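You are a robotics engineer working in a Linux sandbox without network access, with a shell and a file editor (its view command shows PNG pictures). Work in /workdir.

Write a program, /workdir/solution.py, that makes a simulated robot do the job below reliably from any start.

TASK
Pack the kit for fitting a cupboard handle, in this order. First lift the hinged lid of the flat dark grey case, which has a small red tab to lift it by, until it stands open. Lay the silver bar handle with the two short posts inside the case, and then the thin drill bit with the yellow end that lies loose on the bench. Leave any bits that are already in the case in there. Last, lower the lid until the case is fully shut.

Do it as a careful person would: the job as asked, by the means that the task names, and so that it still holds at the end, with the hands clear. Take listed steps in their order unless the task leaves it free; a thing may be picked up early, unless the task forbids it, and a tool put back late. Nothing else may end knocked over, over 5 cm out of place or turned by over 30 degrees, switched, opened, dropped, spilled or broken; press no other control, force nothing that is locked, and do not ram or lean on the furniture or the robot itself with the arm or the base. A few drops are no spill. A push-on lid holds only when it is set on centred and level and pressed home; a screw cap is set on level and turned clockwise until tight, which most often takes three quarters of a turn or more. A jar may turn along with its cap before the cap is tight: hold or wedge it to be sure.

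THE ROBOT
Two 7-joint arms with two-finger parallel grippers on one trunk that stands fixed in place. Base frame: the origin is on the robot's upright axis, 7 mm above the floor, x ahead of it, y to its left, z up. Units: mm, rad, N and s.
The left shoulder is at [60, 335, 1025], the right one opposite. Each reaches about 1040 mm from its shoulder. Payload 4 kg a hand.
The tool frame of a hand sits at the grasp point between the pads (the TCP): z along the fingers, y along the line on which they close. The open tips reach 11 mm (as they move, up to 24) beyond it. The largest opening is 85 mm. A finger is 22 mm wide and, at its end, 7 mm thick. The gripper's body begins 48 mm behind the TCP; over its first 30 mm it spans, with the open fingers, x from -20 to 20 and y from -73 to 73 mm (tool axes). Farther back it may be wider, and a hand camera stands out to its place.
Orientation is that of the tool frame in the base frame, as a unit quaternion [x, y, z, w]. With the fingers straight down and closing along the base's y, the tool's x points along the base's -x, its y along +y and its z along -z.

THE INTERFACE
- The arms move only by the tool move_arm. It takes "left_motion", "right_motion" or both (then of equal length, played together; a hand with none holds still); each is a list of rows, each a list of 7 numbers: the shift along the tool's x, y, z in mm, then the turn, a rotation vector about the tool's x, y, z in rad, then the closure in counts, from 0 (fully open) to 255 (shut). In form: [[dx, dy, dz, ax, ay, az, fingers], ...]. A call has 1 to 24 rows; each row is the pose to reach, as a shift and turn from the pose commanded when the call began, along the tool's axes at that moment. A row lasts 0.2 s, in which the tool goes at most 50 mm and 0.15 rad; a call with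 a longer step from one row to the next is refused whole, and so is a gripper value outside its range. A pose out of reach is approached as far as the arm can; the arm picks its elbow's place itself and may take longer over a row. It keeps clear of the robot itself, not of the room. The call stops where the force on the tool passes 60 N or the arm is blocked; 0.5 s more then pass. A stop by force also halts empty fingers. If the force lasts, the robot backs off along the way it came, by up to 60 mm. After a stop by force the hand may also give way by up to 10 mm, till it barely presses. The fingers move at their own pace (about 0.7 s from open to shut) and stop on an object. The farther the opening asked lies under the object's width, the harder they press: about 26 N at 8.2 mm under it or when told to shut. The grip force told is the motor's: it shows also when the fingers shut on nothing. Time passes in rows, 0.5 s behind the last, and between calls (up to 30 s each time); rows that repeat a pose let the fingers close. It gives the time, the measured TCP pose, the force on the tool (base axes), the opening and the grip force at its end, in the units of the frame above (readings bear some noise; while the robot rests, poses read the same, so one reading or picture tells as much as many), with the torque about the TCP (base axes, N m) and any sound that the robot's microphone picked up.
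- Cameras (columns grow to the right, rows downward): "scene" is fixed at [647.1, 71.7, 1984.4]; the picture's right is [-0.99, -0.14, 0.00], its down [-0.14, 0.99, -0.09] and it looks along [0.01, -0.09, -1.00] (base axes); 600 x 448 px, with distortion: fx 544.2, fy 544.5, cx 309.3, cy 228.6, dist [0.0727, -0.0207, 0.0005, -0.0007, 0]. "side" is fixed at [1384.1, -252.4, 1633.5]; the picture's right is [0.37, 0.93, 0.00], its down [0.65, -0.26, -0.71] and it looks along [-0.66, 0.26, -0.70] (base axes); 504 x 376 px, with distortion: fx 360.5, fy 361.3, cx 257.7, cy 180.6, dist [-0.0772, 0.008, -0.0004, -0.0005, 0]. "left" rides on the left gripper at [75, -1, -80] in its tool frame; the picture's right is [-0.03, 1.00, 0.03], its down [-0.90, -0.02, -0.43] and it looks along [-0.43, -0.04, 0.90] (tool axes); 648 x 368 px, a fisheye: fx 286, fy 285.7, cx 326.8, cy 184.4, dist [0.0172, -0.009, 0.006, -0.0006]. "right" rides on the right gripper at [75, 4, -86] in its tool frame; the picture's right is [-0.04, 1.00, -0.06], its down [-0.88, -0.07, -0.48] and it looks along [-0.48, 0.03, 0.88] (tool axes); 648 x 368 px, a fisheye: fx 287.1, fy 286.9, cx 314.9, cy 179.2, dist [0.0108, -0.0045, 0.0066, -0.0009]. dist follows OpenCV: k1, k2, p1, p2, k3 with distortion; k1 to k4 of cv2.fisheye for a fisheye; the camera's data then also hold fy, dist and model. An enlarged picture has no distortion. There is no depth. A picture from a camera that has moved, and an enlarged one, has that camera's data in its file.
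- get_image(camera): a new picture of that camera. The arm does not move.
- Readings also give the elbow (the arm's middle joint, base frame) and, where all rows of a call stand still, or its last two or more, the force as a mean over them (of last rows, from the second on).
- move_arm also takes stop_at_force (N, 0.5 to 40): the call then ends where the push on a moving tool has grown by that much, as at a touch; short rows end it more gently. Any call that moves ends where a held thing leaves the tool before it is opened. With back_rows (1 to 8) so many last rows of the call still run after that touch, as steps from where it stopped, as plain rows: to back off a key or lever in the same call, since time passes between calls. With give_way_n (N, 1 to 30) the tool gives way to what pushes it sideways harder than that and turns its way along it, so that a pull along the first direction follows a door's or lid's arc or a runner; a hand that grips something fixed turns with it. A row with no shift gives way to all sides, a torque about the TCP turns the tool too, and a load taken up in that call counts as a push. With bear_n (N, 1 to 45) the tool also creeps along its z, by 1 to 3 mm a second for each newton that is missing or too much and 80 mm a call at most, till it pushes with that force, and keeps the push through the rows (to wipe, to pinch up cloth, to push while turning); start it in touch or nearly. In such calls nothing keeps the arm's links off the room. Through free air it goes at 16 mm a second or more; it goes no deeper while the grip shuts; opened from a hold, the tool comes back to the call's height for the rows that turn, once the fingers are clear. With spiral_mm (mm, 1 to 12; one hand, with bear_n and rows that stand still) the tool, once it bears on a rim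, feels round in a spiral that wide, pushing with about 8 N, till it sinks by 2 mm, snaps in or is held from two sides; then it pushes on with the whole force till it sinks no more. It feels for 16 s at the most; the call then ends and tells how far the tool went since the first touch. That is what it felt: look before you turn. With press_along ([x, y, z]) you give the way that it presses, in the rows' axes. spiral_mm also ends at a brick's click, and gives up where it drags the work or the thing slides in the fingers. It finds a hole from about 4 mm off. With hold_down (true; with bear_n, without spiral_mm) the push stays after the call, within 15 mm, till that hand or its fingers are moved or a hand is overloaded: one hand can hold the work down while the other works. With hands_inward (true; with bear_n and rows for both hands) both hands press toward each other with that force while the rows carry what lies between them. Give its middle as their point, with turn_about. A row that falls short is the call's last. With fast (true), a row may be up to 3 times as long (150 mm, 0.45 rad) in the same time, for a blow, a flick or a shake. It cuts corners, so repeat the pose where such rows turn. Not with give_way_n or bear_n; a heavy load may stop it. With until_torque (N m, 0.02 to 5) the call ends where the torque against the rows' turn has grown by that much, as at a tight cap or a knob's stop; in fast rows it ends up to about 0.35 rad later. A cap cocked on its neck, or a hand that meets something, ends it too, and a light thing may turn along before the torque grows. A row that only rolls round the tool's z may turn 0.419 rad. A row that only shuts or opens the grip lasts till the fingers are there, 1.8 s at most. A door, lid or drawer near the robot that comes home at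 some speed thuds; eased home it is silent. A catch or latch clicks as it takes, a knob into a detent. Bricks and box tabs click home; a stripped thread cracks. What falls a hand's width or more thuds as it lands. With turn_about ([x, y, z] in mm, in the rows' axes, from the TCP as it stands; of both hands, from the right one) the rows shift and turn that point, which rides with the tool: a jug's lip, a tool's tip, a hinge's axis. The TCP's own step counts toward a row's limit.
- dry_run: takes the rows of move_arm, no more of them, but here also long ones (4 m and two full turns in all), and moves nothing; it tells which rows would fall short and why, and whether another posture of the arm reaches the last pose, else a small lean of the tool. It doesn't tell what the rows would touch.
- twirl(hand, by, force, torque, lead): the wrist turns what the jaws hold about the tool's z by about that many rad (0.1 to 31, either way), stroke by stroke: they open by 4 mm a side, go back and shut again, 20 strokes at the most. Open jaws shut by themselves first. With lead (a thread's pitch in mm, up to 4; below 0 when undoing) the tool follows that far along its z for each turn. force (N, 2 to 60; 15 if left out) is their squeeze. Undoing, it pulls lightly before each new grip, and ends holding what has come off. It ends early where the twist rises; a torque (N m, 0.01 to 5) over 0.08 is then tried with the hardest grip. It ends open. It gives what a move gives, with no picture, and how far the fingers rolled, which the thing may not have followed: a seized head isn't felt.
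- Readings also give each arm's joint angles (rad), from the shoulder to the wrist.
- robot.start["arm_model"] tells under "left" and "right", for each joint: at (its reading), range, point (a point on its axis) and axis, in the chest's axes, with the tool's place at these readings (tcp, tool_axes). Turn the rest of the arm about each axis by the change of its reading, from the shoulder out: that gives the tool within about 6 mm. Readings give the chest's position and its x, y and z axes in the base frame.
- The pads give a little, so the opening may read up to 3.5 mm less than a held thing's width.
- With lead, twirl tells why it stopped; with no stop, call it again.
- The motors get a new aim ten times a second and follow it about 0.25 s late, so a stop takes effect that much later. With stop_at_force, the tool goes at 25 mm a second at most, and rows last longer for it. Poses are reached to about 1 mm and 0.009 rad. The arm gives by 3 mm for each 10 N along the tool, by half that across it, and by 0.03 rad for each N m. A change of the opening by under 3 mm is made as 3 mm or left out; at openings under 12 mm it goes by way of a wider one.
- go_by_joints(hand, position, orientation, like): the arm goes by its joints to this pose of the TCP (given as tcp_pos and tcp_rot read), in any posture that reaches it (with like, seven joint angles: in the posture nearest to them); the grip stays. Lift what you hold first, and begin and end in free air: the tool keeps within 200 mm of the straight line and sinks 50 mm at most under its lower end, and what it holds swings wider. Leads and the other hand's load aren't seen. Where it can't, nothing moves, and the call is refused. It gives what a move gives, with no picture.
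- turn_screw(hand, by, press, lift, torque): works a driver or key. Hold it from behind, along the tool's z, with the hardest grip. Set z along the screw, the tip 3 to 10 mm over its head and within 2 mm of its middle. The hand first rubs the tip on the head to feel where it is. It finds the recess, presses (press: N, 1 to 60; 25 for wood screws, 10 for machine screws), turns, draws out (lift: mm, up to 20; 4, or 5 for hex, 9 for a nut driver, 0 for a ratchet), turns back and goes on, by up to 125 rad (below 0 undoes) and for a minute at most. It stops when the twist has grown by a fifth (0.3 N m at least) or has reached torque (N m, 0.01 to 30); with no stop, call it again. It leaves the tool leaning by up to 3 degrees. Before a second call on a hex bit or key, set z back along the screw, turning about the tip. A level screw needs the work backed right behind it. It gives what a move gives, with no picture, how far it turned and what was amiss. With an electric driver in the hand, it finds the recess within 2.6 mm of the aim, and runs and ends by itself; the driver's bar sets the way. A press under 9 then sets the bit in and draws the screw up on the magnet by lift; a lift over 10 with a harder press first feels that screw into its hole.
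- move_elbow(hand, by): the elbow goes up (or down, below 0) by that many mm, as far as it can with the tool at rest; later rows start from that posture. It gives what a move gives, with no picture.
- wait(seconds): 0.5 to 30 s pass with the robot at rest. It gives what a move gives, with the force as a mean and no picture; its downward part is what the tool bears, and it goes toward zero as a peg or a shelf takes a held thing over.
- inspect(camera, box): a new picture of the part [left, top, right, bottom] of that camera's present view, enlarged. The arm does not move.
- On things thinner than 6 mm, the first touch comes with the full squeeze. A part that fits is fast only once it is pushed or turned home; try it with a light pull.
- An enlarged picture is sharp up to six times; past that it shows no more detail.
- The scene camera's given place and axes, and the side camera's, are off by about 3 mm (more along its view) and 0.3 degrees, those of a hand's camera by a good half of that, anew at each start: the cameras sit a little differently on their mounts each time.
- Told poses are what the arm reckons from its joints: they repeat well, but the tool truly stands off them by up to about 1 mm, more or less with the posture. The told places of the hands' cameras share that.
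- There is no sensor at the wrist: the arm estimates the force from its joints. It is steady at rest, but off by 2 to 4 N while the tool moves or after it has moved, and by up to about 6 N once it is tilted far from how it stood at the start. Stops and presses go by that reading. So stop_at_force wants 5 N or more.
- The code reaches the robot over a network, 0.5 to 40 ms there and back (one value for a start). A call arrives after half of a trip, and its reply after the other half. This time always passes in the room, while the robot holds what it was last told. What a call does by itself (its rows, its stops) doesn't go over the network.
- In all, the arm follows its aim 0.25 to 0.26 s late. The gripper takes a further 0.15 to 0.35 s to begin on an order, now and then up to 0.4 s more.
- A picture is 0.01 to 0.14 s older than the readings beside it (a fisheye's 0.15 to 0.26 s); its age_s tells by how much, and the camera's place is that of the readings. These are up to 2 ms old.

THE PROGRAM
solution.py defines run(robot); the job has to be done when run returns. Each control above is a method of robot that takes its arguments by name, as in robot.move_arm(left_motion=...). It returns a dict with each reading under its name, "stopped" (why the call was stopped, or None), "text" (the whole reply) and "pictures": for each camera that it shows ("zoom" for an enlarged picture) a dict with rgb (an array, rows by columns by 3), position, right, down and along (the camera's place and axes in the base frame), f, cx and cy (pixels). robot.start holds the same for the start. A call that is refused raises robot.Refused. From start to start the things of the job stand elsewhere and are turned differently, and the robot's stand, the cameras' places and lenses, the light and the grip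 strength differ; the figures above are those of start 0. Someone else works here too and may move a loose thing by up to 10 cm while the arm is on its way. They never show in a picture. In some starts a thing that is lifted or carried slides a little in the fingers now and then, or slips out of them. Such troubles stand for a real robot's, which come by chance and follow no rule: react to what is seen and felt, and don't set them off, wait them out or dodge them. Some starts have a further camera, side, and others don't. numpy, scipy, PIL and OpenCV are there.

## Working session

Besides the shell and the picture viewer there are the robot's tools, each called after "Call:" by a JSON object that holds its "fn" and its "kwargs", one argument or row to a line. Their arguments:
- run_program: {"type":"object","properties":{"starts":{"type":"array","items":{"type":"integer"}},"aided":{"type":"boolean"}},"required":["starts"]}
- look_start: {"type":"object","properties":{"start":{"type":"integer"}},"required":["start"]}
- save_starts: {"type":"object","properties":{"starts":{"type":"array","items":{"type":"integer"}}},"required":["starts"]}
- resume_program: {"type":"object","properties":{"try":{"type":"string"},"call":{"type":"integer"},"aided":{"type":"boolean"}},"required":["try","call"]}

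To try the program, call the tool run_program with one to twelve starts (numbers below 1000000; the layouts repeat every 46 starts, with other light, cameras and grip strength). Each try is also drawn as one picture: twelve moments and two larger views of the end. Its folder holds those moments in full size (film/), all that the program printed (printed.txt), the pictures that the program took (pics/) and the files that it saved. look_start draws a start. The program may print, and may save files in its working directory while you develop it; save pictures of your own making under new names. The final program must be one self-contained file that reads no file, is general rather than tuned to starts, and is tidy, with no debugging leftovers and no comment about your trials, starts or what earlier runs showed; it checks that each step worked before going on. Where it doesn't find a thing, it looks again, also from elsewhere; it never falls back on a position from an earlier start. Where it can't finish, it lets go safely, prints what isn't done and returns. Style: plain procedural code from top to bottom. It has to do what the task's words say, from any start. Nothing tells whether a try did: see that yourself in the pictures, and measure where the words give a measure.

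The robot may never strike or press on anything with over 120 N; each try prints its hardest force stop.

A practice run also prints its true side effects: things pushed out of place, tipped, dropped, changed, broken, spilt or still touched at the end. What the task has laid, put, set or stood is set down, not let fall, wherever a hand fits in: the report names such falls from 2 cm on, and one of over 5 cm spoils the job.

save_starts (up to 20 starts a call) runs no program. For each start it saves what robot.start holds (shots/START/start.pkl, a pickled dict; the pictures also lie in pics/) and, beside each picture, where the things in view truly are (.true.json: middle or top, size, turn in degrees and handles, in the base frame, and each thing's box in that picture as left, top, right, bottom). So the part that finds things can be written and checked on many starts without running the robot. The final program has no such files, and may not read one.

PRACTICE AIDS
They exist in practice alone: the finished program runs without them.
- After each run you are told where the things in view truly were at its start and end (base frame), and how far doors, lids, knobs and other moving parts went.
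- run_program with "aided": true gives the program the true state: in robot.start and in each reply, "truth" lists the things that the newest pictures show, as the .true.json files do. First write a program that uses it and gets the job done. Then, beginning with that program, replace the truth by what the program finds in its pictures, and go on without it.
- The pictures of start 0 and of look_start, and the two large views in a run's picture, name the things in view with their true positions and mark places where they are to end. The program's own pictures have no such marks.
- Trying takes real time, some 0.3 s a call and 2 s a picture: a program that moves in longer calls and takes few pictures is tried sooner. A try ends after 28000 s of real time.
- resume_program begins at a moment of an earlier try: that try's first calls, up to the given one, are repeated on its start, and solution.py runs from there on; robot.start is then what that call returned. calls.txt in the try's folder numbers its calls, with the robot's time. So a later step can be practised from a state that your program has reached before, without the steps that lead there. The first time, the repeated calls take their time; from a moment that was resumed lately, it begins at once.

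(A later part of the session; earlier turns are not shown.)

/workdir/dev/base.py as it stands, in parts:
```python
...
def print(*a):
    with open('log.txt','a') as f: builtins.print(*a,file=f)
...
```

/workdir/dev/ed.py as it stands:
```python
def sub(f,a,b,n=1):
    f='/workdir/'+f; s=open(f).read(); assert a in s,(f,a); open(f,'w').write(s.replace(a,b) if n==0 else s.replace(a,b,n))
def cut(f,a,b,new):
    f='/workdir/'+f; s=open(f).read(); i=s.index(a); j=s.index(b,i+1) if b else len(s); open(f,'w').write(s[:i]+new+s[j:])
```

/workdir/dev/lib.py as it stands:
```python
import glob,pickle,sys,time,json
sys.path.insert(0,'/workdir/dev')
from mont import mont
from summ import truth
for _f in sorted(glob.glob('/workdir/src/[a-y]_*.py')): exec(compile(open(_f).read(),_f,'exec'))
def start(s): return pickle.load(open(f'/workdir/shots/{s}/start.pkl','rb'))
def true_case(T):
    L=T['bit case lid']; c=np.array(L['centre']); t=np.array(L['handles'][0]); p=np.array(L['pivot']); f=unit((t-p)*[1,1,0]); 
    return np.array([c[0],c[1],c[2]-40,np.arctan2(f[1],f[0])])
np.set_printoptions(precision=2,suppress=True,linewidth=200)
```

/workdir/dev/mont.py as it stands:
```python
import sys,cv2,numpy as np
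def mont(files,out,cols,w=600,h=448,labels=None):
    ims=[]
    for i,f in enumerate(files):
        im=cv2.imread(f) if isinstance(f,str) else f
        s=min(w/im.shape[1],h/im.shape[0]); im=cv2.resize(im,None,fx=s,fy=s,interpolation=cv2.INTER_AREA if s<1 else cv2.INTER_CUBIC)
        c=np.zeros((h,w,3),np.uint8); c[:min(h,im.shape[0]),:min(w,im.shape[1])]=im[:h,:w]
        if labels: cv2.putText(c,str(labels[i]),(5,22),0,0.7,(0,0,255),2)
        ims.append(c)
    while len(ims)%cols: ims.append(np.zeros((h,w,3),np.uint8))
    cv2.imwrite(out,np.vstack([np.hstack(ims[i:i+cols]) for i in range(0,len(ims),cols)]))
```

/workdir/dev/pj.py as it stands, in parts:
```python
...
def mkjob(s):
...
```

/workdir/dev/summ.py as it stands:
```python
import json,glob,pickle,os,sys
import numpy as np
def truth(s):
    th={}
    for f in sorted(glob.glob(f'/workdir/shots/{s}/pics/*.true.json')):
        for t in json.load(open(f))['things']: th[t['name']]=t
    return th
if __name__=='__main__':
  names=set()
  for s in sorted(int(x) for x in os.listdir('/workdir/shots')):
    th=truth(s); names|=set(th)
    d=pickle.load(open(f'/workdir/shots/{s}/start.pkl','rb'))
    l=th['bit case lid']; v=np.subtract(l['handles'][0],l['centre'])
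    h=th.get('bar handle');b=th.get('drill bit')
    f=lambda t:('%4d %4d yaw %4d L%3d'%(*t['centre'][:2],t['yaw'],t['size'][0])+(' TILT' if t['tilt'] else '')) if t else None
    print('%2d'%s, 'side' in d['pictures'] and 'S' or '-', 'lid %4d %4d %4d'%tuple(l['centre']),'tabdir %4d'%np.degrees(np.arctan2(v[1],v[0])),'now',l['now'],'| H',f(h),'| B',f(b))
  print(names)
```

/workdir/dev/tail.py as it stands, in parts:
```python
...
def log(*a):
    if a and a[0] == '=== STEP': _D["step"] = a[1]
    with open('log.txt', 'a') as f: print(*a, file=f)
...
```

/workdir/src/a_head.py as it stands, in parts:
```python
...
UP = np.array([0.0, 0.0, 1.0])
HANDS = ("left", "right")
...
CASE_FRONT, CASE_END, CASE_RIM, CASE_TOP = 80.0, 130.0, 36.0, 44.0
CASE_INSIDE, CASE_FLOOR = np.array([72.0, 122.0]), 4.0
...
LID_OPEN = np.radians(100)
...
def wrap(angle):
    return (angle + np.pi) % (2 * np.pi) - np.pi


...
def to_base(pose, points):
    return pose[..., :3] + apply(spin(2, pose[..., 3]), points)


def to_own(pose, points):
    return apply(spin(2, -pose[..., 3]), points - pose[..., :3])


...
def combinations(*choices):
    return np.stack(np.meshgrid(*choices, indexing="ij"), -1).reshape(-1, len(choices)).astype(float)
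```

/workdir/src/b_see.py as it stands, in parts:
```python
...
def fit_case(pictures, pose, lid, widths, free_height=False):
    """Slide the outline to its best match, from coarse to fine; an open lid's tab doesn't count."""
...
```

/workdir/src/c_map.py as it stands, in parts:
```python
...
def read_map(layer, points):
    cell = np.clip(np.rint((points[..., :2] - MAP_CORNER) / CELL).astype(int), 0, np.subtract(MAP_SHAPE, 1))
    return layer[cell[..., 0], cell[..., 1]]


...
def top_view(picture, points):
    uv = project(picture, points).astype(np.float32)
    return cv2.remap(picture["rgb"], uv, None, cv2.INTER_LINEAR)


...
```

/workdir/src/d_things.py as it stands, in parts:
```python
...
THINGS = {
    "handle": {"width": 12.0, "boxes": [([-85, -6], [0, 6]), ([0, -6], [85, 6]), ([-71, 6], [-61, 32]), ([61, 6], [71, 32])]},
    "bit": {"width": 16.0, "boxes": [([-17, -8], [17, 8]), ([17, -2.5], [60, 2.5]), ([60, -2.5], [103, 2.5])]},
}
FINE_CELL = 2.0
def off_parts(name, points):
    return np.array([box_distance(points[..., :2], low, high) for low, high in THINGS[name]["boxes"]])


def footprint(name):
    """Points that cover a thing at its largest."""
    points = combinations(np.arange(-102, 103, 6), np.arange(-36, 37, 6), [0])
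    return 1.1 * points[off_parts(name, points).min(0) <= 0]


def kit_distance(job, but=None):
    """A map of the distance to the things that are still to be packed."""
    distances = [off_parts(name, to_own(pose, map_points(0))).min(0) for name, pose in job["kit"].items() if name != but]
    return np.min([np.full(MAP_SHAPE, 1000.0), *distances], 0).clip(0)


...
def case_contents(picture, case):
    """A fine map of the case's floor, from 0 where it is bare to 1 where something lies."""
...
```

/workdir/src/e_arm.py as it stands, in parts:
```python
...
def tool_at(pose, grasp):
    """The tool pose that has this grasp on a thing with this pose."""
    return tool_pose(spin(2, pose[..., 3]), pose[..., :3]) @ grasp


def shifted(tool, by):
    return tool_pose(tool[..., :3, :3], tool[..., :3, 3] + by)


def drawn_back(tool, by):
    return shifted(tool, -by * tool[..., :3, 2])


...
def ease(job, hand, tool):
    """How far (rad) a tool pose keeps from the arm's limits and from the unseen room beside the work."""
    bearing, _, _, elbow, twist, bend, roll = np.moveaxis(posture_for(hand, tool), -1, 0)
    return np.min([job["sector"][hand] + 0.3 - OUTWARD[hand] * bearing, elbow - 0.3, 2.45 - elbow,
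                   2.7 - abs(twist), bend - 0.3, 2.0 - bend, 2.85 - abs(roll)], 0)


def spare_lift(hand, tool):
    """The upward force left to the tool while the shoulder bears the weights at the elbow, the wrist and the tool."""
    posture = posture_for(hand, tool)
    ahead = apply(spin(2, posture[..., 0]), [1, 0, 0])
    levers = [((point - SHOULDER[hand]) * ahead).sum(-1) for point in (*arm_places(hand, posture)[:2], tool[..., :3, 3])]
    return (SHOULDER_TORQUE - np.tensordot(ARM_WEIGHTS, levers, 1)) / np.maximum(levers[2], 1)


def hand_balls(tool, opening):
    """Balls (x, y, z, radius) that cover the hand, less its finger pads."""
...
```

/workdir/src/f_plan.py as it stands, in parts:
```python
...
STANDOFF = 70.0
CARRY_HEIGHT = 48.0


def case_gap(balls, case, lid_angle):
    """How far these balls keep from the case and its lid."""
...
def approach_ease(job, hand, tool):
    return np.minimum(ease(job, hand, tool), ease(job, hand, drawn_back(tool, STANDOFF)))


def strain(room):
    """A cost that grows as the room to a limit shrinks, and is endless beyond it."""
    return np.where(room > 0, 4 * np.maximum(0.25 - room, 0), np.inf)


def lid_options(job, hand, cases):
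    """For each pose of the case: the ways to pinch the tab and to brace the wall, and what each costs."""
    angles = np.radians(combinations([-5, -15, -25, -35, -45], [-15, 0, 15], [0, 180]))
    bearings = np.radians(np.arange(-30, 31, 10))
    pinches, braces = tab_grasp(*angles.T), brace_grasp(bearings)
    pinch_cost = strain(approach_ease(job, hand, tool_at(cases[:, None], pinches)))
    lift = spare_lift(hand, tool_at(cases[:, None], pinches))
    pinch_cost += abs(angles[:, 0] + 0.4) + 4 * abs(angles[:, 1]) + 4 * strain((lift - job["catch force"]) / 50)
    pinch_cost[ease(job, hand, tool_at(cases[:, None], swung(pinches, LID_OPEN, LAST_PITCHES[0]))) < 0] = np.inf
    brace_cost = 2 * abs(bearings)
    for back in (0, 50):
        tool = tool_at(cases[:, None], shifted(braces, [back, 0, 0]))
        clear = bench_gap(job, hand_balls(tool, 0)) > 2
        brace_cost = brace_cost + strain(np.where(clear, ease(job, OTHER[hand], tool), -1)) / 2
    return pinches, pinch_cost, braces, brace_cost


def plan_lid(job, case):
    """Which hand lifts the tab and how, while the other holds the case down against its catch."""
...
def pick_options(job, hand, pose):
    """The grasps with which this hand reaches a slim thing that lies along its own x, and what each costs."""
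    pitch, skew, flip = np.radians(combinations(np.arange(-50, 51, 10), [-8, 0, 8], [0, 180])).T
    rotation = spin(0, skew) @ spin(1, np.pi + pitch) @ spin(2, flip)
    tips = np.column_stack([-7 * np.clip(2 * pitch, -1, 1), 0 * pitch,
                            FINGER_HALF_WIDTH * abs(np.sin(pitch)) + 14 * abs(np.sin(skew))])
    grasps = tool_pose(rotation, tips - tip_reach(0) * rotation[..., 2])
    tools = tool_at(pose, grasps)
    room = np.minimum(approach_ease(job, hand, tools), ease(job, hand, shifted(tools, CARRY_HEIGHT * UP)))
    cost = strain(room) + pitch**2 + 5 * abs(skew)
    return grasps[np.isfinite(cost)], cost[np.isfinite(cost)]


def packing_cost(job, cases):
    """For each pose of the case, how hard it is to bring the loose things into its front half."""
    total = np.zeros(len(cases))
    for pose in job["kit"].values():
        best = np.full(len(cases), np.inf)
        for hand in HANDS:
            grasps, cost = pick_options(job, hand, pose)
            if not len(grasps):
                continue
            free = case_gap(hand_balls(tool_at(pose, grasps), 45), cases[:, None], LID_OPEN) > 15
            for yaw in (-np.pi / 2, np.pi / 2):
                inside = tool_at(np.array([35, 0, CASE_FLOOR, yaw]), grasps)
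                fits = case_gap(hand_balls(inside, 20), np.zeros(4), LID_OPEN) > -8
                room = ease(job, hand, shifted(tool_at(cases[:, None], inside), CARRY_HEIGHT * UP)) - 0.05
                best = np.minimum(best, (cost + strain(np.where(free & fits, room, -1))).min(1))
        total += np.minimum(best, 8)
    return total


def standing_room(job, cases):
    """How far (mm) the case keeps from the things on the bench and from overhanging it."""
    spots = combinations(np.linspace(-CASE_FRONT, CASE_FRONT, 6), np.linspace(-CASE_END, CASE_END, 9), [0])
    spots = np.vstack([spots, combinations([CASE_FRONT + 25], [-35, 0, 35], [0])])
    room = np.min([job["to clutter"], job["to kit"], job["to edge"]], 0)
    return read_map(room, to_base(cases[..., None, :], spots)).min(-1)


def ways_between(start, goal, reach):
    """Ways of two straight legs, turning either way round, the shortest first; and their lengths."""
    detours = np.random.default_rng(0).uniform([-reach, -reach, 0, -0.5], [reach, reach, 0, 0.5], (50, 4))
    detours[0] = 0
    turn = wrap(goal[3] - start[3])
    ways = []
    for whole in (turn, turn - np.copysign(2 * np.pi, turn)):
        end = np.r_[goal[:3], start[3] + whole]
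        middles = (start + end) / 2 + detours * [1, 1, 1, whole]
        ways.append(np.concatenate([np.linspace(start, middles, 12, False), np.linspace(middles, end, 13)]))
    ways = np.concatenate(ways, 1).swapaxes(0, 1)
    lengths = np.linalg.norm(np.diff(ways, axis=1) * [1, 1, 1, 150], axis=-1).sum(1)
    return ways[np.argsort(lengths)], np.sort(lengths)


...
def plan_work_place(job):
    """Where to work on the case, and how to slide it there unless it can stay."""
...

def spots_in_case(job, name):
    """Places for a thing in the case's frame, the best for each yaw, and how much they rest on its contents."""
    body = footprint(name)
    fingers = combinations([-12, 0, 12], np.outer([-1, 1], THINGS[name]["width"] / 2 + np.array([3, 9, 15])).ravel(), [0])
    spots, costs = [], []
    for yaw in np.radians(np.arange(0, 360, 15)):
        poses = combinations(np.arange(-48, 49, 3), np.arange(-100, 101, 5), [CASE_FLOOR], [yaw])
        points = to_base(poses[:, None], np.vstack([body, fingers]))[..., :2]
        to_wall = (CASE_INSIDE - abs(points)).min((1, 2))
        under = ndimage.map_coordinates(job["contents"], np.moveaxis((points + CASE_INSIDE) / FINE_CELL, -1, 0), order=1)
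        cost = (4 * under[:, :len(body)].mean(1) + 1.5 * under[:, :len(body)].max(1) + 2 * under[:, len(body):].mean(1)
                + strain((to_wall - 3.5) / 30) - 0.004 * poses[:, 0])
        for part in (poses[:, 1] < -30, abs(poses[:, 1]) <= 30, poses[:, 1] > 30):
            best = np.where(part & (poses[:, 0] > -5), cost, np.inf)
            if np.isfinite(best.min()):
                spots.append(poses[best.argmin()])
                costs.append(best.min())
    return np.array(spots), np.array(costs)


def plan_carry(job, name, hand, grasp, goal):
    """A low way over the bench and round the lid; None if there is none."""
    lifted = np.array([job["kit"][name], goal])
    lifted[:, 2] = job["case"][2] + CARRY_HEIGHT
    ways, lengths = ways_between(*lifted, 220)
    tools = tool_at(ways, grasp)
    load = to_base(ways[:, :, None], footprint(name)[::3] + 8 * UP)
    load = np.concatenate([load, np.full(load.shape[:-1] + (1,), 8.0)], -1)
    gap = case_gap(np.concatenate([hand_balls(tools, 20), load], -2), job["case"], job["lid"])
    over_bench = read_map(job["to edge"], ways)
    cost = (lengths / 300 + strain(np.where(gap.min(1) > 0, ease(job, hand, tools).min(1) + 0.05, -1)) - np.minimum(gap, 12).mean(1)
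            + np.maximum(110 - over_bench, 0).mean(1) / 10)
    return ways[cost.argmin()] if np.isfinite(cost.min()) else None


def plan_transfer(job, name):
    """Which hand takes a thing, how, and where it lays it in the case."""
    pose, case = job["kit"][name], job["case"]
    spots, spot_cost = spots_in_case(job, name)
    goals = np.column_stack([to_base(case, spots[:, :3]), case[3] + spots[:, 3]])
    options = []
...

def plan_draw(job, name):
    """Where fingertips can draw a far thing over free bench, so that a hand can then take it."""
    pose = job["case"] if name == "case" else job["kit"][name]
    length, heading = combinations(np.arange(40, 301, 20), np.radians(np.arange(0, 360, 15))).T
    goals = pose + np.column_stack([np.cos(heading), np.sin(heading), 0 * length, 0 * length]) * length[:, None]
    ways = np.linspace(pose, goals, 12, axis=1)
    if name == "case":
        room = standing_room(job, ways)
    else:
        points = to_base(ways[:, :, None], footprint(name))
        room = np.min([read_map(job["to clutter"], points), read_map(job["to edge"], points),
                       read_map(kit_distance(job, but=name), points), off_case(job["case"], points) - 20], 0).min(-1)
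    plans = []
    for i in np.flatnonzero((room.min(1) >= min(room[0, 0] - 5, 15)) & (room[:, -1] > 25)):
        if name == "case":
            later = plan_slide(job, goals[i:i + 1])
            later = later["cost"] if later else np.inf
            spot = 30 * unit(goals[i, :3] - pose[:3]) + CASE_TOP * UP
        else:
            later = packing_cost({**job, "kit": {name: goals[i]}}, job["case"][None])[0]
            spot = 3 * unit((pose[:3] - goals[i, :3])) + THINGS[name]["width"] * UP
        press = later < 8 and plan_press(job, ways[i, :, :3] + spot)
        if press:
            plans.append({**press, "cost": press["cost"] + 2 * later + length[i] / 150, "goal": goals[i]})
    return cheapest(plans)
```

```bash
cd /workdir/dev; cat > e1.py <<'E'
from ed import *
sub('src/f_plan.py','''4 * strain((lift - job["catch force"]) / 50)''','''(job["catch force"] / np.maximum(lift, 1))**4''')
sub('src/f_plan.py','''    cost = strain(room) + pitch**2 + 5 * abs(skew)
''','''    balls = hand_balls(grasps, 40)
    cost = strain(np.where((balls[..., 2] - balls[..., 3]).min(1) > 12, room, -1)) + pitch**2 + 5 * abs(skew)
''')
sub('src/f_plan.py','''        total += np.minimum(best, 8)
''','''        behind_lid = to_own(cases, pose[:3])[:, 0] < -CASE_FRONT
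        total += np.minimum(best, 8) + 2 * behind_lid
''')
cut('src/f_plan.py','def standing_room','def ways_between','''def standing_room(job, cases):
    """How far (mm) the case keeps from the things on the bench and from its edge, which only the ends may overhang."""
    spots = combinations(np.linspace(-CASE_FRONT, CASE_FRONT, 6), np.linspace(-CASE_END, CASE_END, 9), [0])
    spots = np.vstack([spots, combinations([CASE_FRONT + 25], [-35, 0, 35], [0])])
    to_things = read_map(np.minimum(job["to clutter"], job["to kit"]), to_base(cases[..., None, :], spots))
    to_edge = read_map(job["to edge"], to_base(cases[..., None, :], spots.clip(-CASE_FRONT - 15, CASE_FRONT + 15)))
    return np.minimum(to_things, to_edge).min(-1)


''')
cut('src/f_plan.py','def spots_in_case','def plan_draw','''def spots_in_case(job, name):
    """Places for a thing in the case's frame, a few for each yaw, and how much it would meet the contents there."""
    body = footprint(name)
    fingers = combinations([-12, 0, 12], np.outer([-1, 1], THINGS[name]["width"] / 2 + np.array([3, 8, 13])).ravel(), [0])
    thin = ndimage.gaussian_filter(job["contents"], 1)
    thick = ndimage.gaussian_filter(ndimage.grey_dilation(ndimage.grey_opening(job["contents"], 8)**2, 7), 2.5)
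    spots, costs = [], []
    for yaw in np.radians(np.arange(0, 360, 15)):
        poses = combinations(np.arange(-3, 52, 3), np.arange(-100, 101, 4), [CASE_FLOOR], [yaw])
        cost = -0.004 * poses[:, 0]
        for part, weight in ((body, 1), (fingers, 2)):
            points = to_base(poses[:, None], part)[..., :2]
            cells = np.moveaxis((points + CASE_INSIDE) / FINE_CELL, -1, 0)
            on_thin, on_thick = (ndimage.map_coordinates(layer, cells, order=1) for layer in (thin, thick))
            to_wall = (CASE_INSIDE - abs(points)).min((1, 2))
            cost += 5 * on_thin.mean(1) + weight * on_thin.max(1) + 4 * on_thick.max(1) + strain((to_wall - 3.5) / 30)
        for tried in job["blocked spots"]:
            cost += 5 * (np.linalg.norm((poses - tried) * [1, 1, 0, 50], axis=1) < 15)
        for zone in (poses[:, 1] < -40, abs(poses[:, 1]) <= 40, poses[:, 1] > 40):
            for row in (poses[:, 0] < 43, poses[:, 0] > 43):
                best = np.where(zone & row, cost, np.inf)
                if np.isfinite(best.min()):
                    spots.append(poses[best.argmin()])
                    costs.append(best.min())
    return np.array(spots), np.array(costs)


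def plan_carry(job, name, hand, grasp, goal, rise):
    """A way over the bench and past the lid that rises this much over the lowest; None if there is none."""
    lifted = np.array([job["kit"][name], goal])
    lifted[:, 2] = job["case"][2] + CARRY_HEIGHT
    ways, lengths = ways_between(*lifted, 220)
    ways[:, 1:-1, 2] += rise
    tools = tool_at(ways, grasp)
    load = to_base(ways[:, :, None], footprint(name)[::3] + 8 * UP)
    load = np.concatenate([load, np.full(load.shape[:-1] + (1,), 8.0)], -1)
    gap = case_gap(np.concatenate([hand_balls(tools, 20), load], -2), job["case"], job["lid"])
    room = np.where(gap.min(1) > 0, ease(job, hand, tools).min(1) + 0.05, -1)
    near_edge = np.maximum(110 - read_map(job["to edge"], ways), 0)
    cost = lengths / 300 + strain(room) - np.minimum(gap, 12).mean(1) + near_edge.mean(1) / 10
    return ways[cost.argmin()] if np.isfinite(cost.min()) else None


def plan_transfer(job, name):
    """Which hand takes a thing, how, and where it lays it in the case."""
    pose, case = job["kit"][name], job["case"]
    spots, spot_cost = spots_in_case(job, name)
    goals = np.column_stack([to_base(case, spots[:, :3]), case[3] + spots[:, 3]])
    options = []
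    for hand in HANDS:
        for grasp, grasp_cost in zip(*pick_options(job, hand, pose)):
            tool = tool_at(pose, grasp)
            if case_gap(hand_balls(np.array([tool, drawn_back(tool, STANDOFF)]), 35), case, LID_OPEN).min() < -6:
                continue
            tools = tool_at(goals, grasp)
            gap = case_gap(hand_balls(tools, 20), case, LID_OPEN)
            room = np.minimum(approach_ease(job, hand, tools), ease(job, hand, shifted(tools, CARRY_HEIGHT * UP)))
            costs = grasp_cost + spot_cost + strain(room) + strain((gap + 8) / 60)
            options += [(costs[i], hand, grasp, i) for i in np.flatnonzero(np.isfinite(costs))]
    for rise in (0, 190):
        for cost, hand, grasp, i in sorted(options, key=lambda option: option[0])[:60]:
            way = plan_carry(job, name, hand, grasp, goals[i], rise)
            if way is not None:
                return {"cost": cost, "hand": hand, "grasp": grasp, "way": way, "spot": spots[i]}
    return None


''')
E
python3 e1.py; cat > sp.py <<'E'
from lib import *
from PIL import Image
rows=[]
for d in sys.argv[1:]:
    L=open(d+'/log.txt').read().split('\n'); ns=[]
    for i,l in enumerate(L):
        if l.startswith('look_into_case'): ns.append(int([x for x in L[:i] if 'PIC' in x][-1].split()[1]))
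    row=[]
    for n,name in ((ns[0],'handle'),(ns[-2],'bit')):
        v=pickle.load(open(f'{d}/view{n:02d}.pkl','rb')); p=v['picture']; c=fit_case([p],v['case'],LID_OPEN,(10,5,1.5))
        pts=to_base(c,combinations(np.arange(-72,73,1),np.arange(-122,123,1),[12])).reshape(145,245,3)
        job=pickle.load(open(d+'/maps.pkl','rb')); job.update({'case':c,'contents':case_contents(p,c),'blocked spots':[],'kit':v['kit'],'lid':LID_OPEN})
        for k in ('to edge','to clutter'): job[k]=job[k].astype(float)
        spots,costs=spots_in_case(job,name); t=time.time(); plan=plan_transfer(job,name)
        o=np.argsort(costs)
        print(d[-3:],name,[(spots[i]*[1,1,0,57.3]).astype(int)[[0,1,3]].tolist()+[round(float(costs[i]),1)] for i in o[:5]],'->',plan['spot']*[1,1,1,57.3],round(plan['cost'],1),'%.1fs'%(time.time()-t))
        for s in (spots[o[0]],plan['spot']):
            im=top_view(p,pts).copy()
            for q in to_base(s,footprint(name)): cv2.circle(im,(int(q[1]+122),int(q[0]+72)),1,(255,255,0),-1)
            row.append(im)
        thick = ndimage.gaussian_filter(ndimage.grey_dilation(ndimage.grey_opening(job["contents"], 8)**2, 7), 2.5)
        row.append(np.dstack([cv2.resize((thick*255).astype(np.uint8),(245,145))]*3))
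    rows.append(np.pad(np.hstack(row),((0,6),(0,0),(0,0)),constant_values=128))
Image.fromarray(np.vstack(rows)).save('m0.png')
E
python3 sp.py ../runs/018_start{14,17,38,40}
```

```text
Traceback (most recent call last):
  File "/workdir/dev/sp.py", line 16, in <module>
    print(d[-3:],name,[(spots[i]*[1,1,0,57.3]).astype(int)[[0,1,3]].tolist()+[round(float(costs[i]),1)] for i in o[:5]],'->',plan['spot']*[1,1,1,57.3],round(plan['cost'],1),'%.1fs'%(time.time()-t))
                                                                                                                             ~~~~^^^^^^^^
TypeError: 'NoneType' object is not subscriptable
```

View /workdir/dev/m0.png

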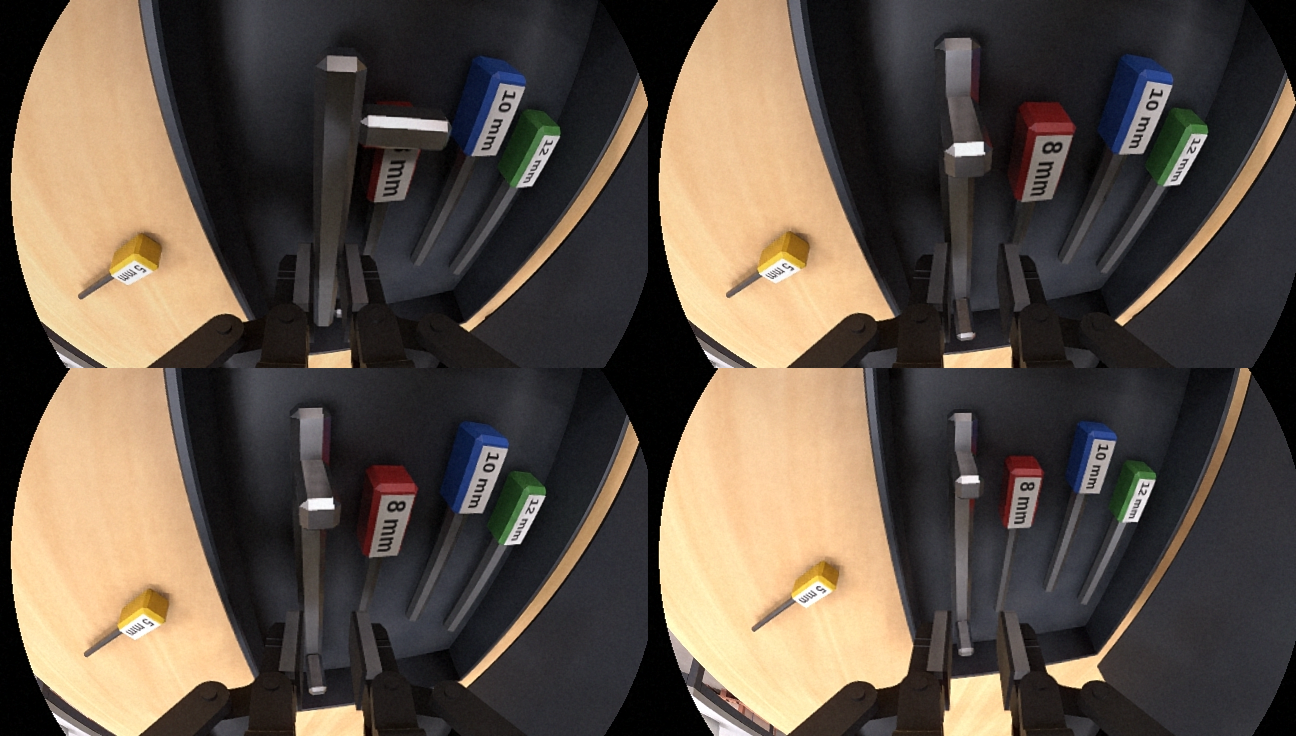

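```bash
cd /workdir/dev; sed -i "s/plan=plan_transfer(job,name)/plan=plan_transfer(job,name) or {'spot':spots[0]*0,'cost':99}/" sp.py; python3 sp.py ../runs/018_start{14,17,38,40}
```

```text
t14 handle [[45, 12, 90, 2.6], [42, 16, 90, 3.2], [36, 20, 105, 5.7], [15, 20, 75, 7.7], [15, 16, 270, 7.8]] -> [0. 0. 0. 0.] 99 0.3s
t14 bit [[33, -92, 75, 1.0], [45, -84, 195, 1.2], [45, -84, 90, 1.3], [42, -84, 90, 1.3], [30, 96, 285, 1.3]] -> [ 33.   -92.     4.    75.01] 1.9 0.2s
t17 handle [[45, 12, 90, 2.1], [42, 12, 90, 2.5], [36, 16, 105, 4.5], [15, 24, 120, 6.0], [18, 16, 270, 6.6]] -> [45.   12.    4.   90.01] 2.9 0.3s
t17 bit [[-3, 96, 270, 1.0], [15, 92, 255, 1.5], [51, -92, 180, 1.7], [-3, 92, 240, 1.9], [3, 92, 300, 3.1]] -> [ -3.    96.     4.   270.02] 1.8 0.2s
t38 handle [[45, 12, 90, 2.2], [42, 12, 90, 2.7], [36, 16, 105, 5.1], [15, 24, 120, 7.8], [15, 16, 270, 8.0]] -> [ 15.    16.     4.   270.02] 10.1 0.3s
t38 bit [[3, 92, 255, 2.2], [-3, 100, 270, 2.3], [-3, 96, 240, 2.8], [51, -96, 180, 3.9], [-3, -96, 90, 4.8]] -> [ 51.   -96.     4.   180.01] 4.8 0.2s
t40 handle [[45, 12, 90, 2.0], [42, 16, 90, 2.3], [36, 20, 105, 4.8], [15, 20, 75, 6.7], [15, 24, 120, 6.8]] -> [45.   12.    4.   90.01] 2.8 0.4s
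t40 bit [[-3, 100, 270, 2.7], [-3, -96, 90, 4.3], [-3, 12, 120, 4.7], [-3, 100, 255, 5.9], [-3, 8, 105, 6.1]] -> [ -3.   100.     4.   270.02] 3.7 0.2s
```

View /workdir/dev/m0.png

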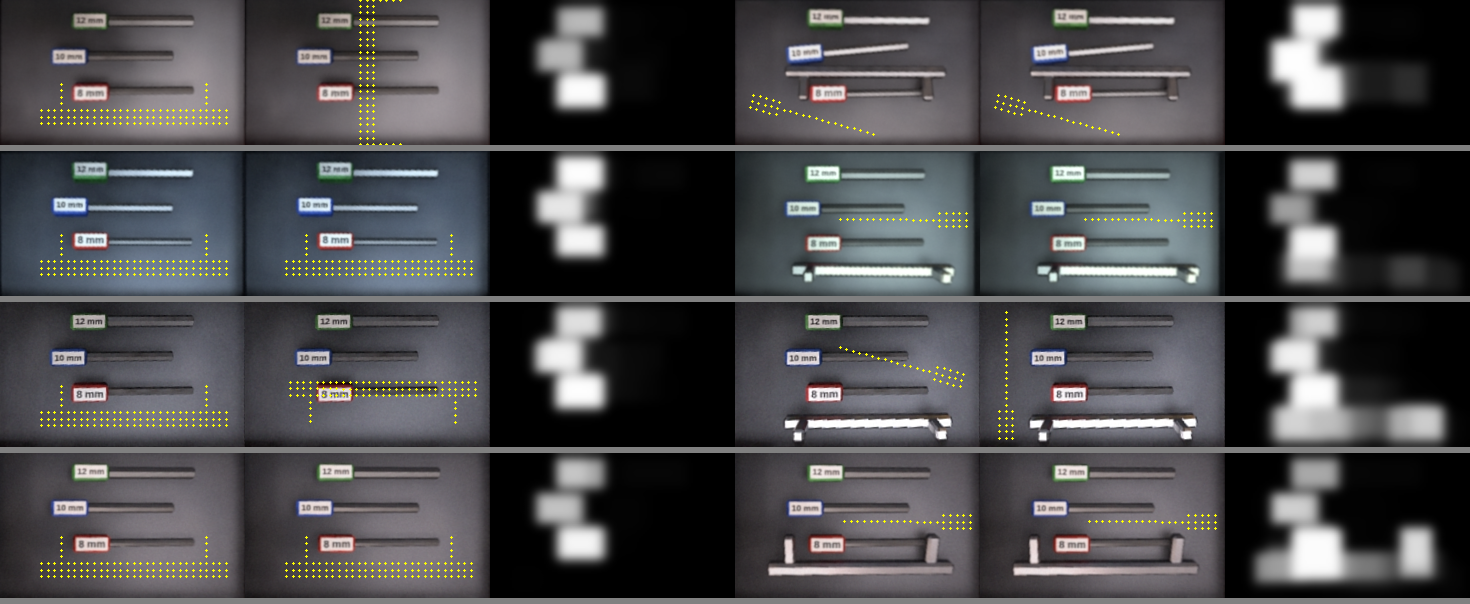

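```bash
cd /workdir/dev; cat > e1.py <<'E'
from ed import *
cut('src/d_things.py','def footprint','def kit_distance','''def footprint(name):
    """Points that cover a thing, whether it is a little smaller or larger than drawn."""
    points = combinations(np.arange(-110, 111, 5), np.arange(-36, 37, 6), [0])
    return points[np.min([off_parts(name, points / size) for size in (0.92, 1, 1.1)], (0, 1)) <= 0]


''')
sub('src/f_plan.py','''    return np.array(spots), np.array(costs)
''','''    good = np.array(costs) < min(costs) + 2.5
    return np.array(spots)[good], np.array(costs)[good]
''')
sub('src/f_plan.py','''    for pose in job["kit"].values():
        best = np.full''','''    for name, pose in job["kit"].items():
        best = np.full''')
sub('src/f_plan.py','''            for yaw in (-np.pi / 2, np.pi / 2):
                inside = tool_at(np.array([35, 0, CASE_FLOOR, yaw]), grasps)
''','''            for x, y, degrees in LIKELY_SPOTS[name]:
                inside = tool_at(np.array([x, y, CASE_FLOOR, np.radians(degrees)]), grasps)
''')
sub('src/f_plan.py','''CARRY_HEIGHT = 48.0
''','''CARRY_HEIGHT = 48.0
LIKELY_SPOTS = {"handle": [(43, -10, 90)], "bit": [(0, 96, -90), (45, 90, 180)]}
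''')
sub('src/f_plan.py','into its front half.','into it.')
E
python3 e1.py; cat > t.py <<'E'
from pj import *
import multiprocessing as mp
v=pickle.load(open('/workdir/runs/018_start17/view11.pkl','rb')); C0=case_contents(v['picture'],fit_case([v['picture']],v['case'],LID_OPEN,(10,5,1.5)))
def one(s):
    job,d=mkjob(s); out=[s,job['case'][:2].astype(int).tolist(),int(np.degrees(job['case'][3]))]
    job['kit']['handle'][:3]=to_base(job['kit']['handle'],[0,-13,0]); job['kit']['bit'][:3]=to_base(job['kit']['bit'],[-43,0,0])
    job.update({'catch force':22,'lid':0.0,'blocked spots':[],'contents':C0}); p=plan_work_place(job)
    if not p:
        q=plan_draw(job,'case')
        if q: job['case']=q['goal']; out.append('DRAW'); p=plan_work_place(job)
    if not p: return out+['None']
    c=p['way'][-1] if 'way' in p else job['case']; l=plan_lid(job,c)
    out.append('| %s %d,%d,%d c%.1f %s %.0fN'%('mv' if 'way' in p else '--',c[0],c[1],np.degrees(wrap(c[3])),p['cost'],l['hand'][0],spare_lift(l['hand'],tool_at(c,l['pinch']))))
    job['case']=c; job['lid']=LID_OPEN
    for name in ('handle','bit'):
        out.append('|')
        for k in range(3):
            t=plan_transfer(job,name)
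            if t: break
            q=plan_draw(job,name)
            if not q: break
            out.append('draw%d'%np.linalg.norm((q['goal']-job['kit'][name])[:2])); job['kit'][name]=q['goal']
        if not t: out.append('NONE'); break
        out.append('%s %d,%d,%d c%.1f%s'%(t['hand'][0],*t['spot'][:2],np.degrees(t['spot'][3])+.1,t['cost'],' HIGH' if t['way'][3,2]>c[2]+100 else ''))
        cells=np.dstack([*np.indices(C0.shape)*FINE_CELL-CASE_INSIDE[:,None,None],0*C0])
        job['contents']=np.maximum(C0,ndimage.gaussian_filter(1.0*(off_parts(name,to_own(t['spot'],cells)).min(0)<1),0.7)); del job['kit'][name]
    return out
with mp.Pool(2) as P:
    for o in P.imap(one,list(map(int,sys.argv[1:])) or range(46)): print(*o)
E
time OMP_NUM_THREADS=1 python3 t.py
```

```text
0 [854, 122] -141 | mv 590,122,-93 c15.1 l 20N | draw300 r 48,4,90 c6.4 | r 18,96,255 c3.4
1 [698, 96] 0 | mv 554,216,-84 c3.7 l 27N | l 48,4,90 c5.6 | l -3,96,270 c2.2
2 [770, 91] -68 | mv 530,67,-104 c6.5 l 23N | r 36,20,270 c7.1 | r -3,96,270 c2.0
3 [673, 110] 141 | mv 553,230,-86 c12.1 l 28N | draw100 r 48,4,90 c5.6 | l -3,96,270 c2.3
4 [747, 216] -87 | mv 531,168,-63 c4.8 l 27N | l 48,4,90 c5.7 | l -3,96,270 c2.0
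5 [806, 60] -178 | mv 542,108,-94 c4.9 l 24N | r 48,4,90 c5.6 | r -3,96,270 c2.1
6 [647, 54] -21 | mv 599,102,-81 c6.8 l 19N | r 36,20,270 c6.8 | r -3,96,270 c2.2
7 [577, 354] 115 | mv 577,234,-88 c5.9 l 25N | r 48,4,90 c5.7 | l -3,96,270 c2.0
8 [658, 216] 43 | mv 562,216,-88 c5.0 l 26N | l 48,4,90 c5.6 | l -3,96,270 c2.0
9 [589, 168] 24 | mv 517,144,-59 c11.3 l 30N | draw140 r 48,4,90 c5.7 | l -3,96,270 c2.0
10 [716, 255] 163 | mv 548,183,-100 c4.9 l 27N | r 48,4,90 c6.1 | l -3,96,270 c2.0
11 [900, 217] -177 | mv 564,121,-93 c14.4 l 23N | draw80 l 48,4,90 c6.7 | r -3,96,270 c2.3
12 [857, 186] -20 | mv 593,162,-68 c13.9 l 22N | draw180 r 48,4,90 c6.1 | l -3,96,270 c2.0
13 [856, -9] 171 | mv 520,135,-92 c5.7 l 28N | r 48,4,90 c5.6 | l -3,96,270 c2.0
14 [875, 324] -98 DRAW | mv 552,269,-98 c11.8 l 29N | draw220 l 48,4,90 c6.1 | l -3,96,270 c2.0
15 [718, 166] -110 | mv 598,70,-86 c6.8 l 18N | r 36,20,270 c6.8 | l -3,96,270 c2.1
16 [770, 127] -113 | mv 554,127,-101 c5.0 l 24N | l 48,4,90 c5.6 | r -3,96,270 c2.1
17 [619, 82] -104 | mv 571,106,-92 c4.2 l 22N | r 48,4,90 c5.7 | l -3,96,270 c2.0
18 [734, 269] -66 | mv 542,221,-90 c4.2 l 29N | r 48,4,90 c6.0 | l -3,96,270 c2.0
19 [780, 218] -169 | mv 516,122,-97 c4.7 l 28N | r 48,4,90 c5.7 | l -3,96,270 c2.0
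20 [600, 361] 10 | mv 552,265,-73 c4.8 l 29N | r 48,4,90 c5.8 | l -3,96,270 c2.0
21 [657, 136] 9 | mv 585,112,-86 c6.0 l 21N | r 48,4,90 c6.0 | l -3,96,270 c2.0
22 [779, 170] -174 | mv 539,146,-90 c4.5 l 26N | r 48,4,90 c5.7 | r -3,96,270 c2.1
23 [756, 226] 157 | mv 516,202,-94 c4.5 l 32N | r 48,4,90 c5.7 | l -3,96,270 c2.0
24 [663, -699] 159 | mv 399,-507,63 c8.6 r 53N | r 48,4,90 c6.1 | r -3,96,270 c2.0 HIGH
25 [543, 354] -178 | mv 543,330,-94 c11.9 l 31N | draw200 l 48,4,90 c5.6 | l -3,96,270 c2.0
26 [551, 269] 89 | mv 527,101,-54 c13.7 l 22N | draw120 r 48,4,90 c5.6 | l -3,96,270 c2.0
27 [870, 118] 14 DRAW | mv 523,111,-69 c4.4 l 27N | r 48,4,90 c5.6 | l -3,96,270 c2.0
28 [771, 306] 77 | mv 579,186,-90 c14.8 l 23N | draw79 l 48,4,90 c7.0 | l -3,96,270 c2.8
29 [664, 275] -158 | mv 544,227,-98 c4.4 l 30N | r 48,4,90 c6.3 | l -3,96,270 c2.0
30 [755, 169] 156 | mv 563,-95,84 c7.7 r 22N | r 48,4,90 c5.7 HIGH | l -3,96,270 c2.0
31 [847, 133] 14 | mv 535,133,-93 c6.6 l 26N | r 48,4,90 c5.8 | l -3,96,270 c2.0
32 [735, 94] -100 | mv 543,190,-88 c3.6 l 28N | r 48,4,90 c5.7 | l -3,96,270 c2.0
33 [778, 185] -165 | mv 562,185,-93 c5.1 l 25N | r 48,4,90 c6.0 | l -3,96,270 c2.1
34 [815, 216] 42 | mv 575,120,-101 c8.3 l 21N | r 36,20,270 c7.1 | r 45,-88,180 c2.5
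35 [847, 276] -169 | mv 559,204,-97 c5.2 l 27N | r 48,4,90 c5.6 | l -3,96,270 c2.0
36 [630, 143] 77 | mv 534,95,-66 c4.8 l 25N | r 48,4,90 c5.6 | l -3,96,270 c2.0
37 [597, -21] 117 | mv 597,147,-98 c6.6 l 20N | r 48,4,90 c5.6 | r -3,96,270 c2.3
38 [775, 171] 66 | mv 583,171,-77 c7.9 l 23N | r 36,20,270 c6.9 | l 45,-88,180 c2.5
39 [540, 408] -105 | mv 540,216,-93 c3.8 l 30N | l 48,4,90 c6.4 | l -3,96,270 c2.0
40 [510, 839] 69 DRAW None
41 [733, 97] 0 | mv 565,97,-96 c5.7 l 22N | r 48,4,90 c5.6 | r -3,96,270 c2.1
42 [822, 1] -39 | mv 582,73,-75 c7.5 l 19N | r 48,4,90 c5.6 | r -3,96,270 c2.1
43 [901, 109] -50 DRAW | mv 603,117,-86 c16.1 l 19N | r 36,20,270 c8.2 | l -3,96,270 c2.1
44 [592, 284] -81 | mv 544,212,-93 c4.6 l 29N | r 36,20,270 c7.0 | l -3,96,270 c2.0
45 [602, 388] -154 | mv 602,220,-70 c5.8 l 22N | r 48,4,90 c7.3 | l -3,96,270 c2.0
real	1m54.928s
user	3m42.793s
sys	0m3.610s
```

```bash
cd /workdir/dev; python3 - <<'E'
from lib import *
v=pickle.load(open('/workdir/runs/018_start17/view11.pkl','rb')); C0=case_contents(v['picture'],fit_case([v['picture']],v['case'],LID_OPEN,(10,5,1.5)))
thick = ndimage.gaussian_filter(ndimage.grey_dilation(ndimage.grey_opening(C0, 8)**2, 7), 2.5)
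print(thick[45,20:60:2]); print(thick[36:66:2,45]); f=footprint('handle'); print(len(f),f.min(0),f.max(0),np.unique(f[f[:,1]>10,0]))
s,c=spots_in_case({'contents':C0,'blocked spots':[]},'handle'); print(s,c)
E
```

```text
[0.   0.   0.   0.   0.03 0.13 0.36 0.65 0.86 0.94 0.96 0.97 0.97 0.97 0.97 0.96 0.93 0.82 0.6  0.32]
[0.69 0.8  0.91 0.96 0.97 0.96 0.93 0.81 0.56 0.28 0.09 0.02 0.   0.   0.  ]
141 [-90.  -6.   0.] [90. 30.  0.] [-75. -70. -65. -60.  60.  65.  70.  75.]
[[18.   20.    4.    1.31]
 [42.    4.    4.    1.57]
 [48.    4.    4.    1.57]
 [39.   16.    4.    1.83]
 [18.   20.    4.    2.09]
 [36.   20.    4.    4.71]
 [18.   28.    4.    4.97]] [6.87 5.4  4.79 5.62 7.17 5.94 6.47]
```

```bash
cd /workdir/dev; cat > e1.py <<'E'
from ed import *
sub('src/d_things.py','np.arange(-36, 37, 6), [0])','np.arange(-35, 36, 7), [0])')
sub('src/d_things.py','for size in (0.92, 1, 1.1)], (0, 1)) <= 0]','for size in (0.9, 1, 1.1)], (0, 1)) < 0.5]')
sub('src/f_plan.py','''ndimage.gaussian_filter(ndimage.grey_dilation(ndimage.grey_opening(job["contents"], 8)**2, 7), 2.5)''','''ndimage.gaussian_filter(ndimage.grey_opening(job["contents"], 7)**2, 2.5)''')
sub('src/f_plan.py','for part, weight in ((body, 1), (fingers, 2)):','for part, thin_cost, thick_cost in ((body, 1, 10), (fingers, 2, 2)):')
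sub('src/f_plan.py','''            cost += 5 * on_thin.mean(1) + weight * on_thin.max(1) + 4 * on_thick.max(1) + strain((to_wall - 3.5) / 30)
''','''            cost += 5 * on_thin.mean(1) + thin_cost * on_thin.max(1) + thick_cost * on_thick.max(1)
            cost += strain((to_wall - 3.5) / 30)
''')
E
python3 e1.py; python3 sp.py ../runs/018_start{14,17,38,40} | cut -c1-200; OMP_NUM_THREADS=1 python3 t.py 2 6 15 34 38 43 44 0 11 28 45
```

```text
t14 handle [[48, -4, 90, 4.1], [42, 0, 90, 5.2], [36, 4, 105, 6.5]] -> [0. 0. 0. 0.] 99 0.4s
t14 bit [[30, -92, 75, 0.4], [45, -80, 195, 0.5], [42, -80, 90, 0.7], [42, -80, 195, 0.8], [45, -80, 90, 1.0]] -> [ 30.   -92.     4.    75.01] 1.2 0.2s
t17 handle [[48, -4, 90, 3.2], [42, 0, 90, 4.4], [36, 4, 105, 5.6]] -> [48.   -4.    4.   90.01] 4.0 0.5s
t17 bit [[-3, 96, 270, 0.7], [15, 92, 255, 1.1], [48, -92, 180, 1.4], [9, 92, 240, 1.7], [42, -92, 180, 1.9]] -> [ -3.    96.     4.   270.02] 1.5 0.2s
t38 handle [[48, -4, 90, 3.6], [42, 0, 90, 5.0]] -> [0. 0. 0. 0.] 99 0.5s
t38 bit [[-3, 96, 270, 1.4], [-3, 92, 255, 2.1], [12, 92, 240, 2.4], [48, -96, 180, 2.4], [42, -96, 180, 3.0]] -> [ 48.   -96.     4.   180.01] 3.3 0.2s
t40 handle [[48, -4, 90, 3.4], [42, 0, 90, 4.8], [36, 4, 105, 5.8]] -> [48.   -4.    4.   90.01] 4.2 0.5s
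t40 bit [[-3, 100, 270, 1.4], [0, -96, 90, 3.3], [-3, 100, 255, 3.9]] -> [ -3.   100.     4.   270.02] 2.5 0.2s
2 [770, 91] -68 | mv 530,67,-104 c6.5 l 23N | r 48,-4,90 c5.8 | r -3,96,270 c1.3
6 [647, 54] -21 | mv 599,102,-81 c6.8 l 19N | r 48,-4,90 c5.9 | r -3,96,270 c1.4
15 [718, 166] -110 | mv 598,70,-86 c6.8 l 18N | draw80 r 48,-4,90 c4.1 | l -3,96,270 c1.4
34 [815, 216] 42 | mv 575,120,-101 c8.3 l 21N | draw80 r 48,-4,90 c4.8 | r -3,96,270 c2.1
38 [775, 171] 66 | mv 583,171,-77 c7.9 l 23N | r 48,-4,90 c5.0 | l -3,96,270 c3.1
43 [901, 109] -50 DRAW | mv 603,117,-86 c16.1 l 19N | draw80 r 48,-4,90 c4.1 | l -3,96,270 c1.4
44 [592, 284] -81 | mv 544,212,-93 c4.6 l 29N | l 48,-4,90 c5.5 | l -3,96,270 c1.3
0 [854, 122] -141 | mv 590,122,-93 c15.1 l 20N | draw300 r 48,-4,90 c4.8 | r 18,92,255 c2.8
11 [900, 217] -177 | mv 564,121,-93 c14.4 l 23N | draw80 l 48,-4,90 c5.1 | r -3,96,270 c1.6
28 [771, 306] 77 | mv 579,186,-90 c14.8 l 23N | draw79 l 48,-4,90 c5.3 | l -3,96,270 c2.2
45 [602, 388] -154 | mv 602,220,-70 c5.8 l 22N | r 48,-4,90 c5.7 | l -3,96,270 c1.3
```

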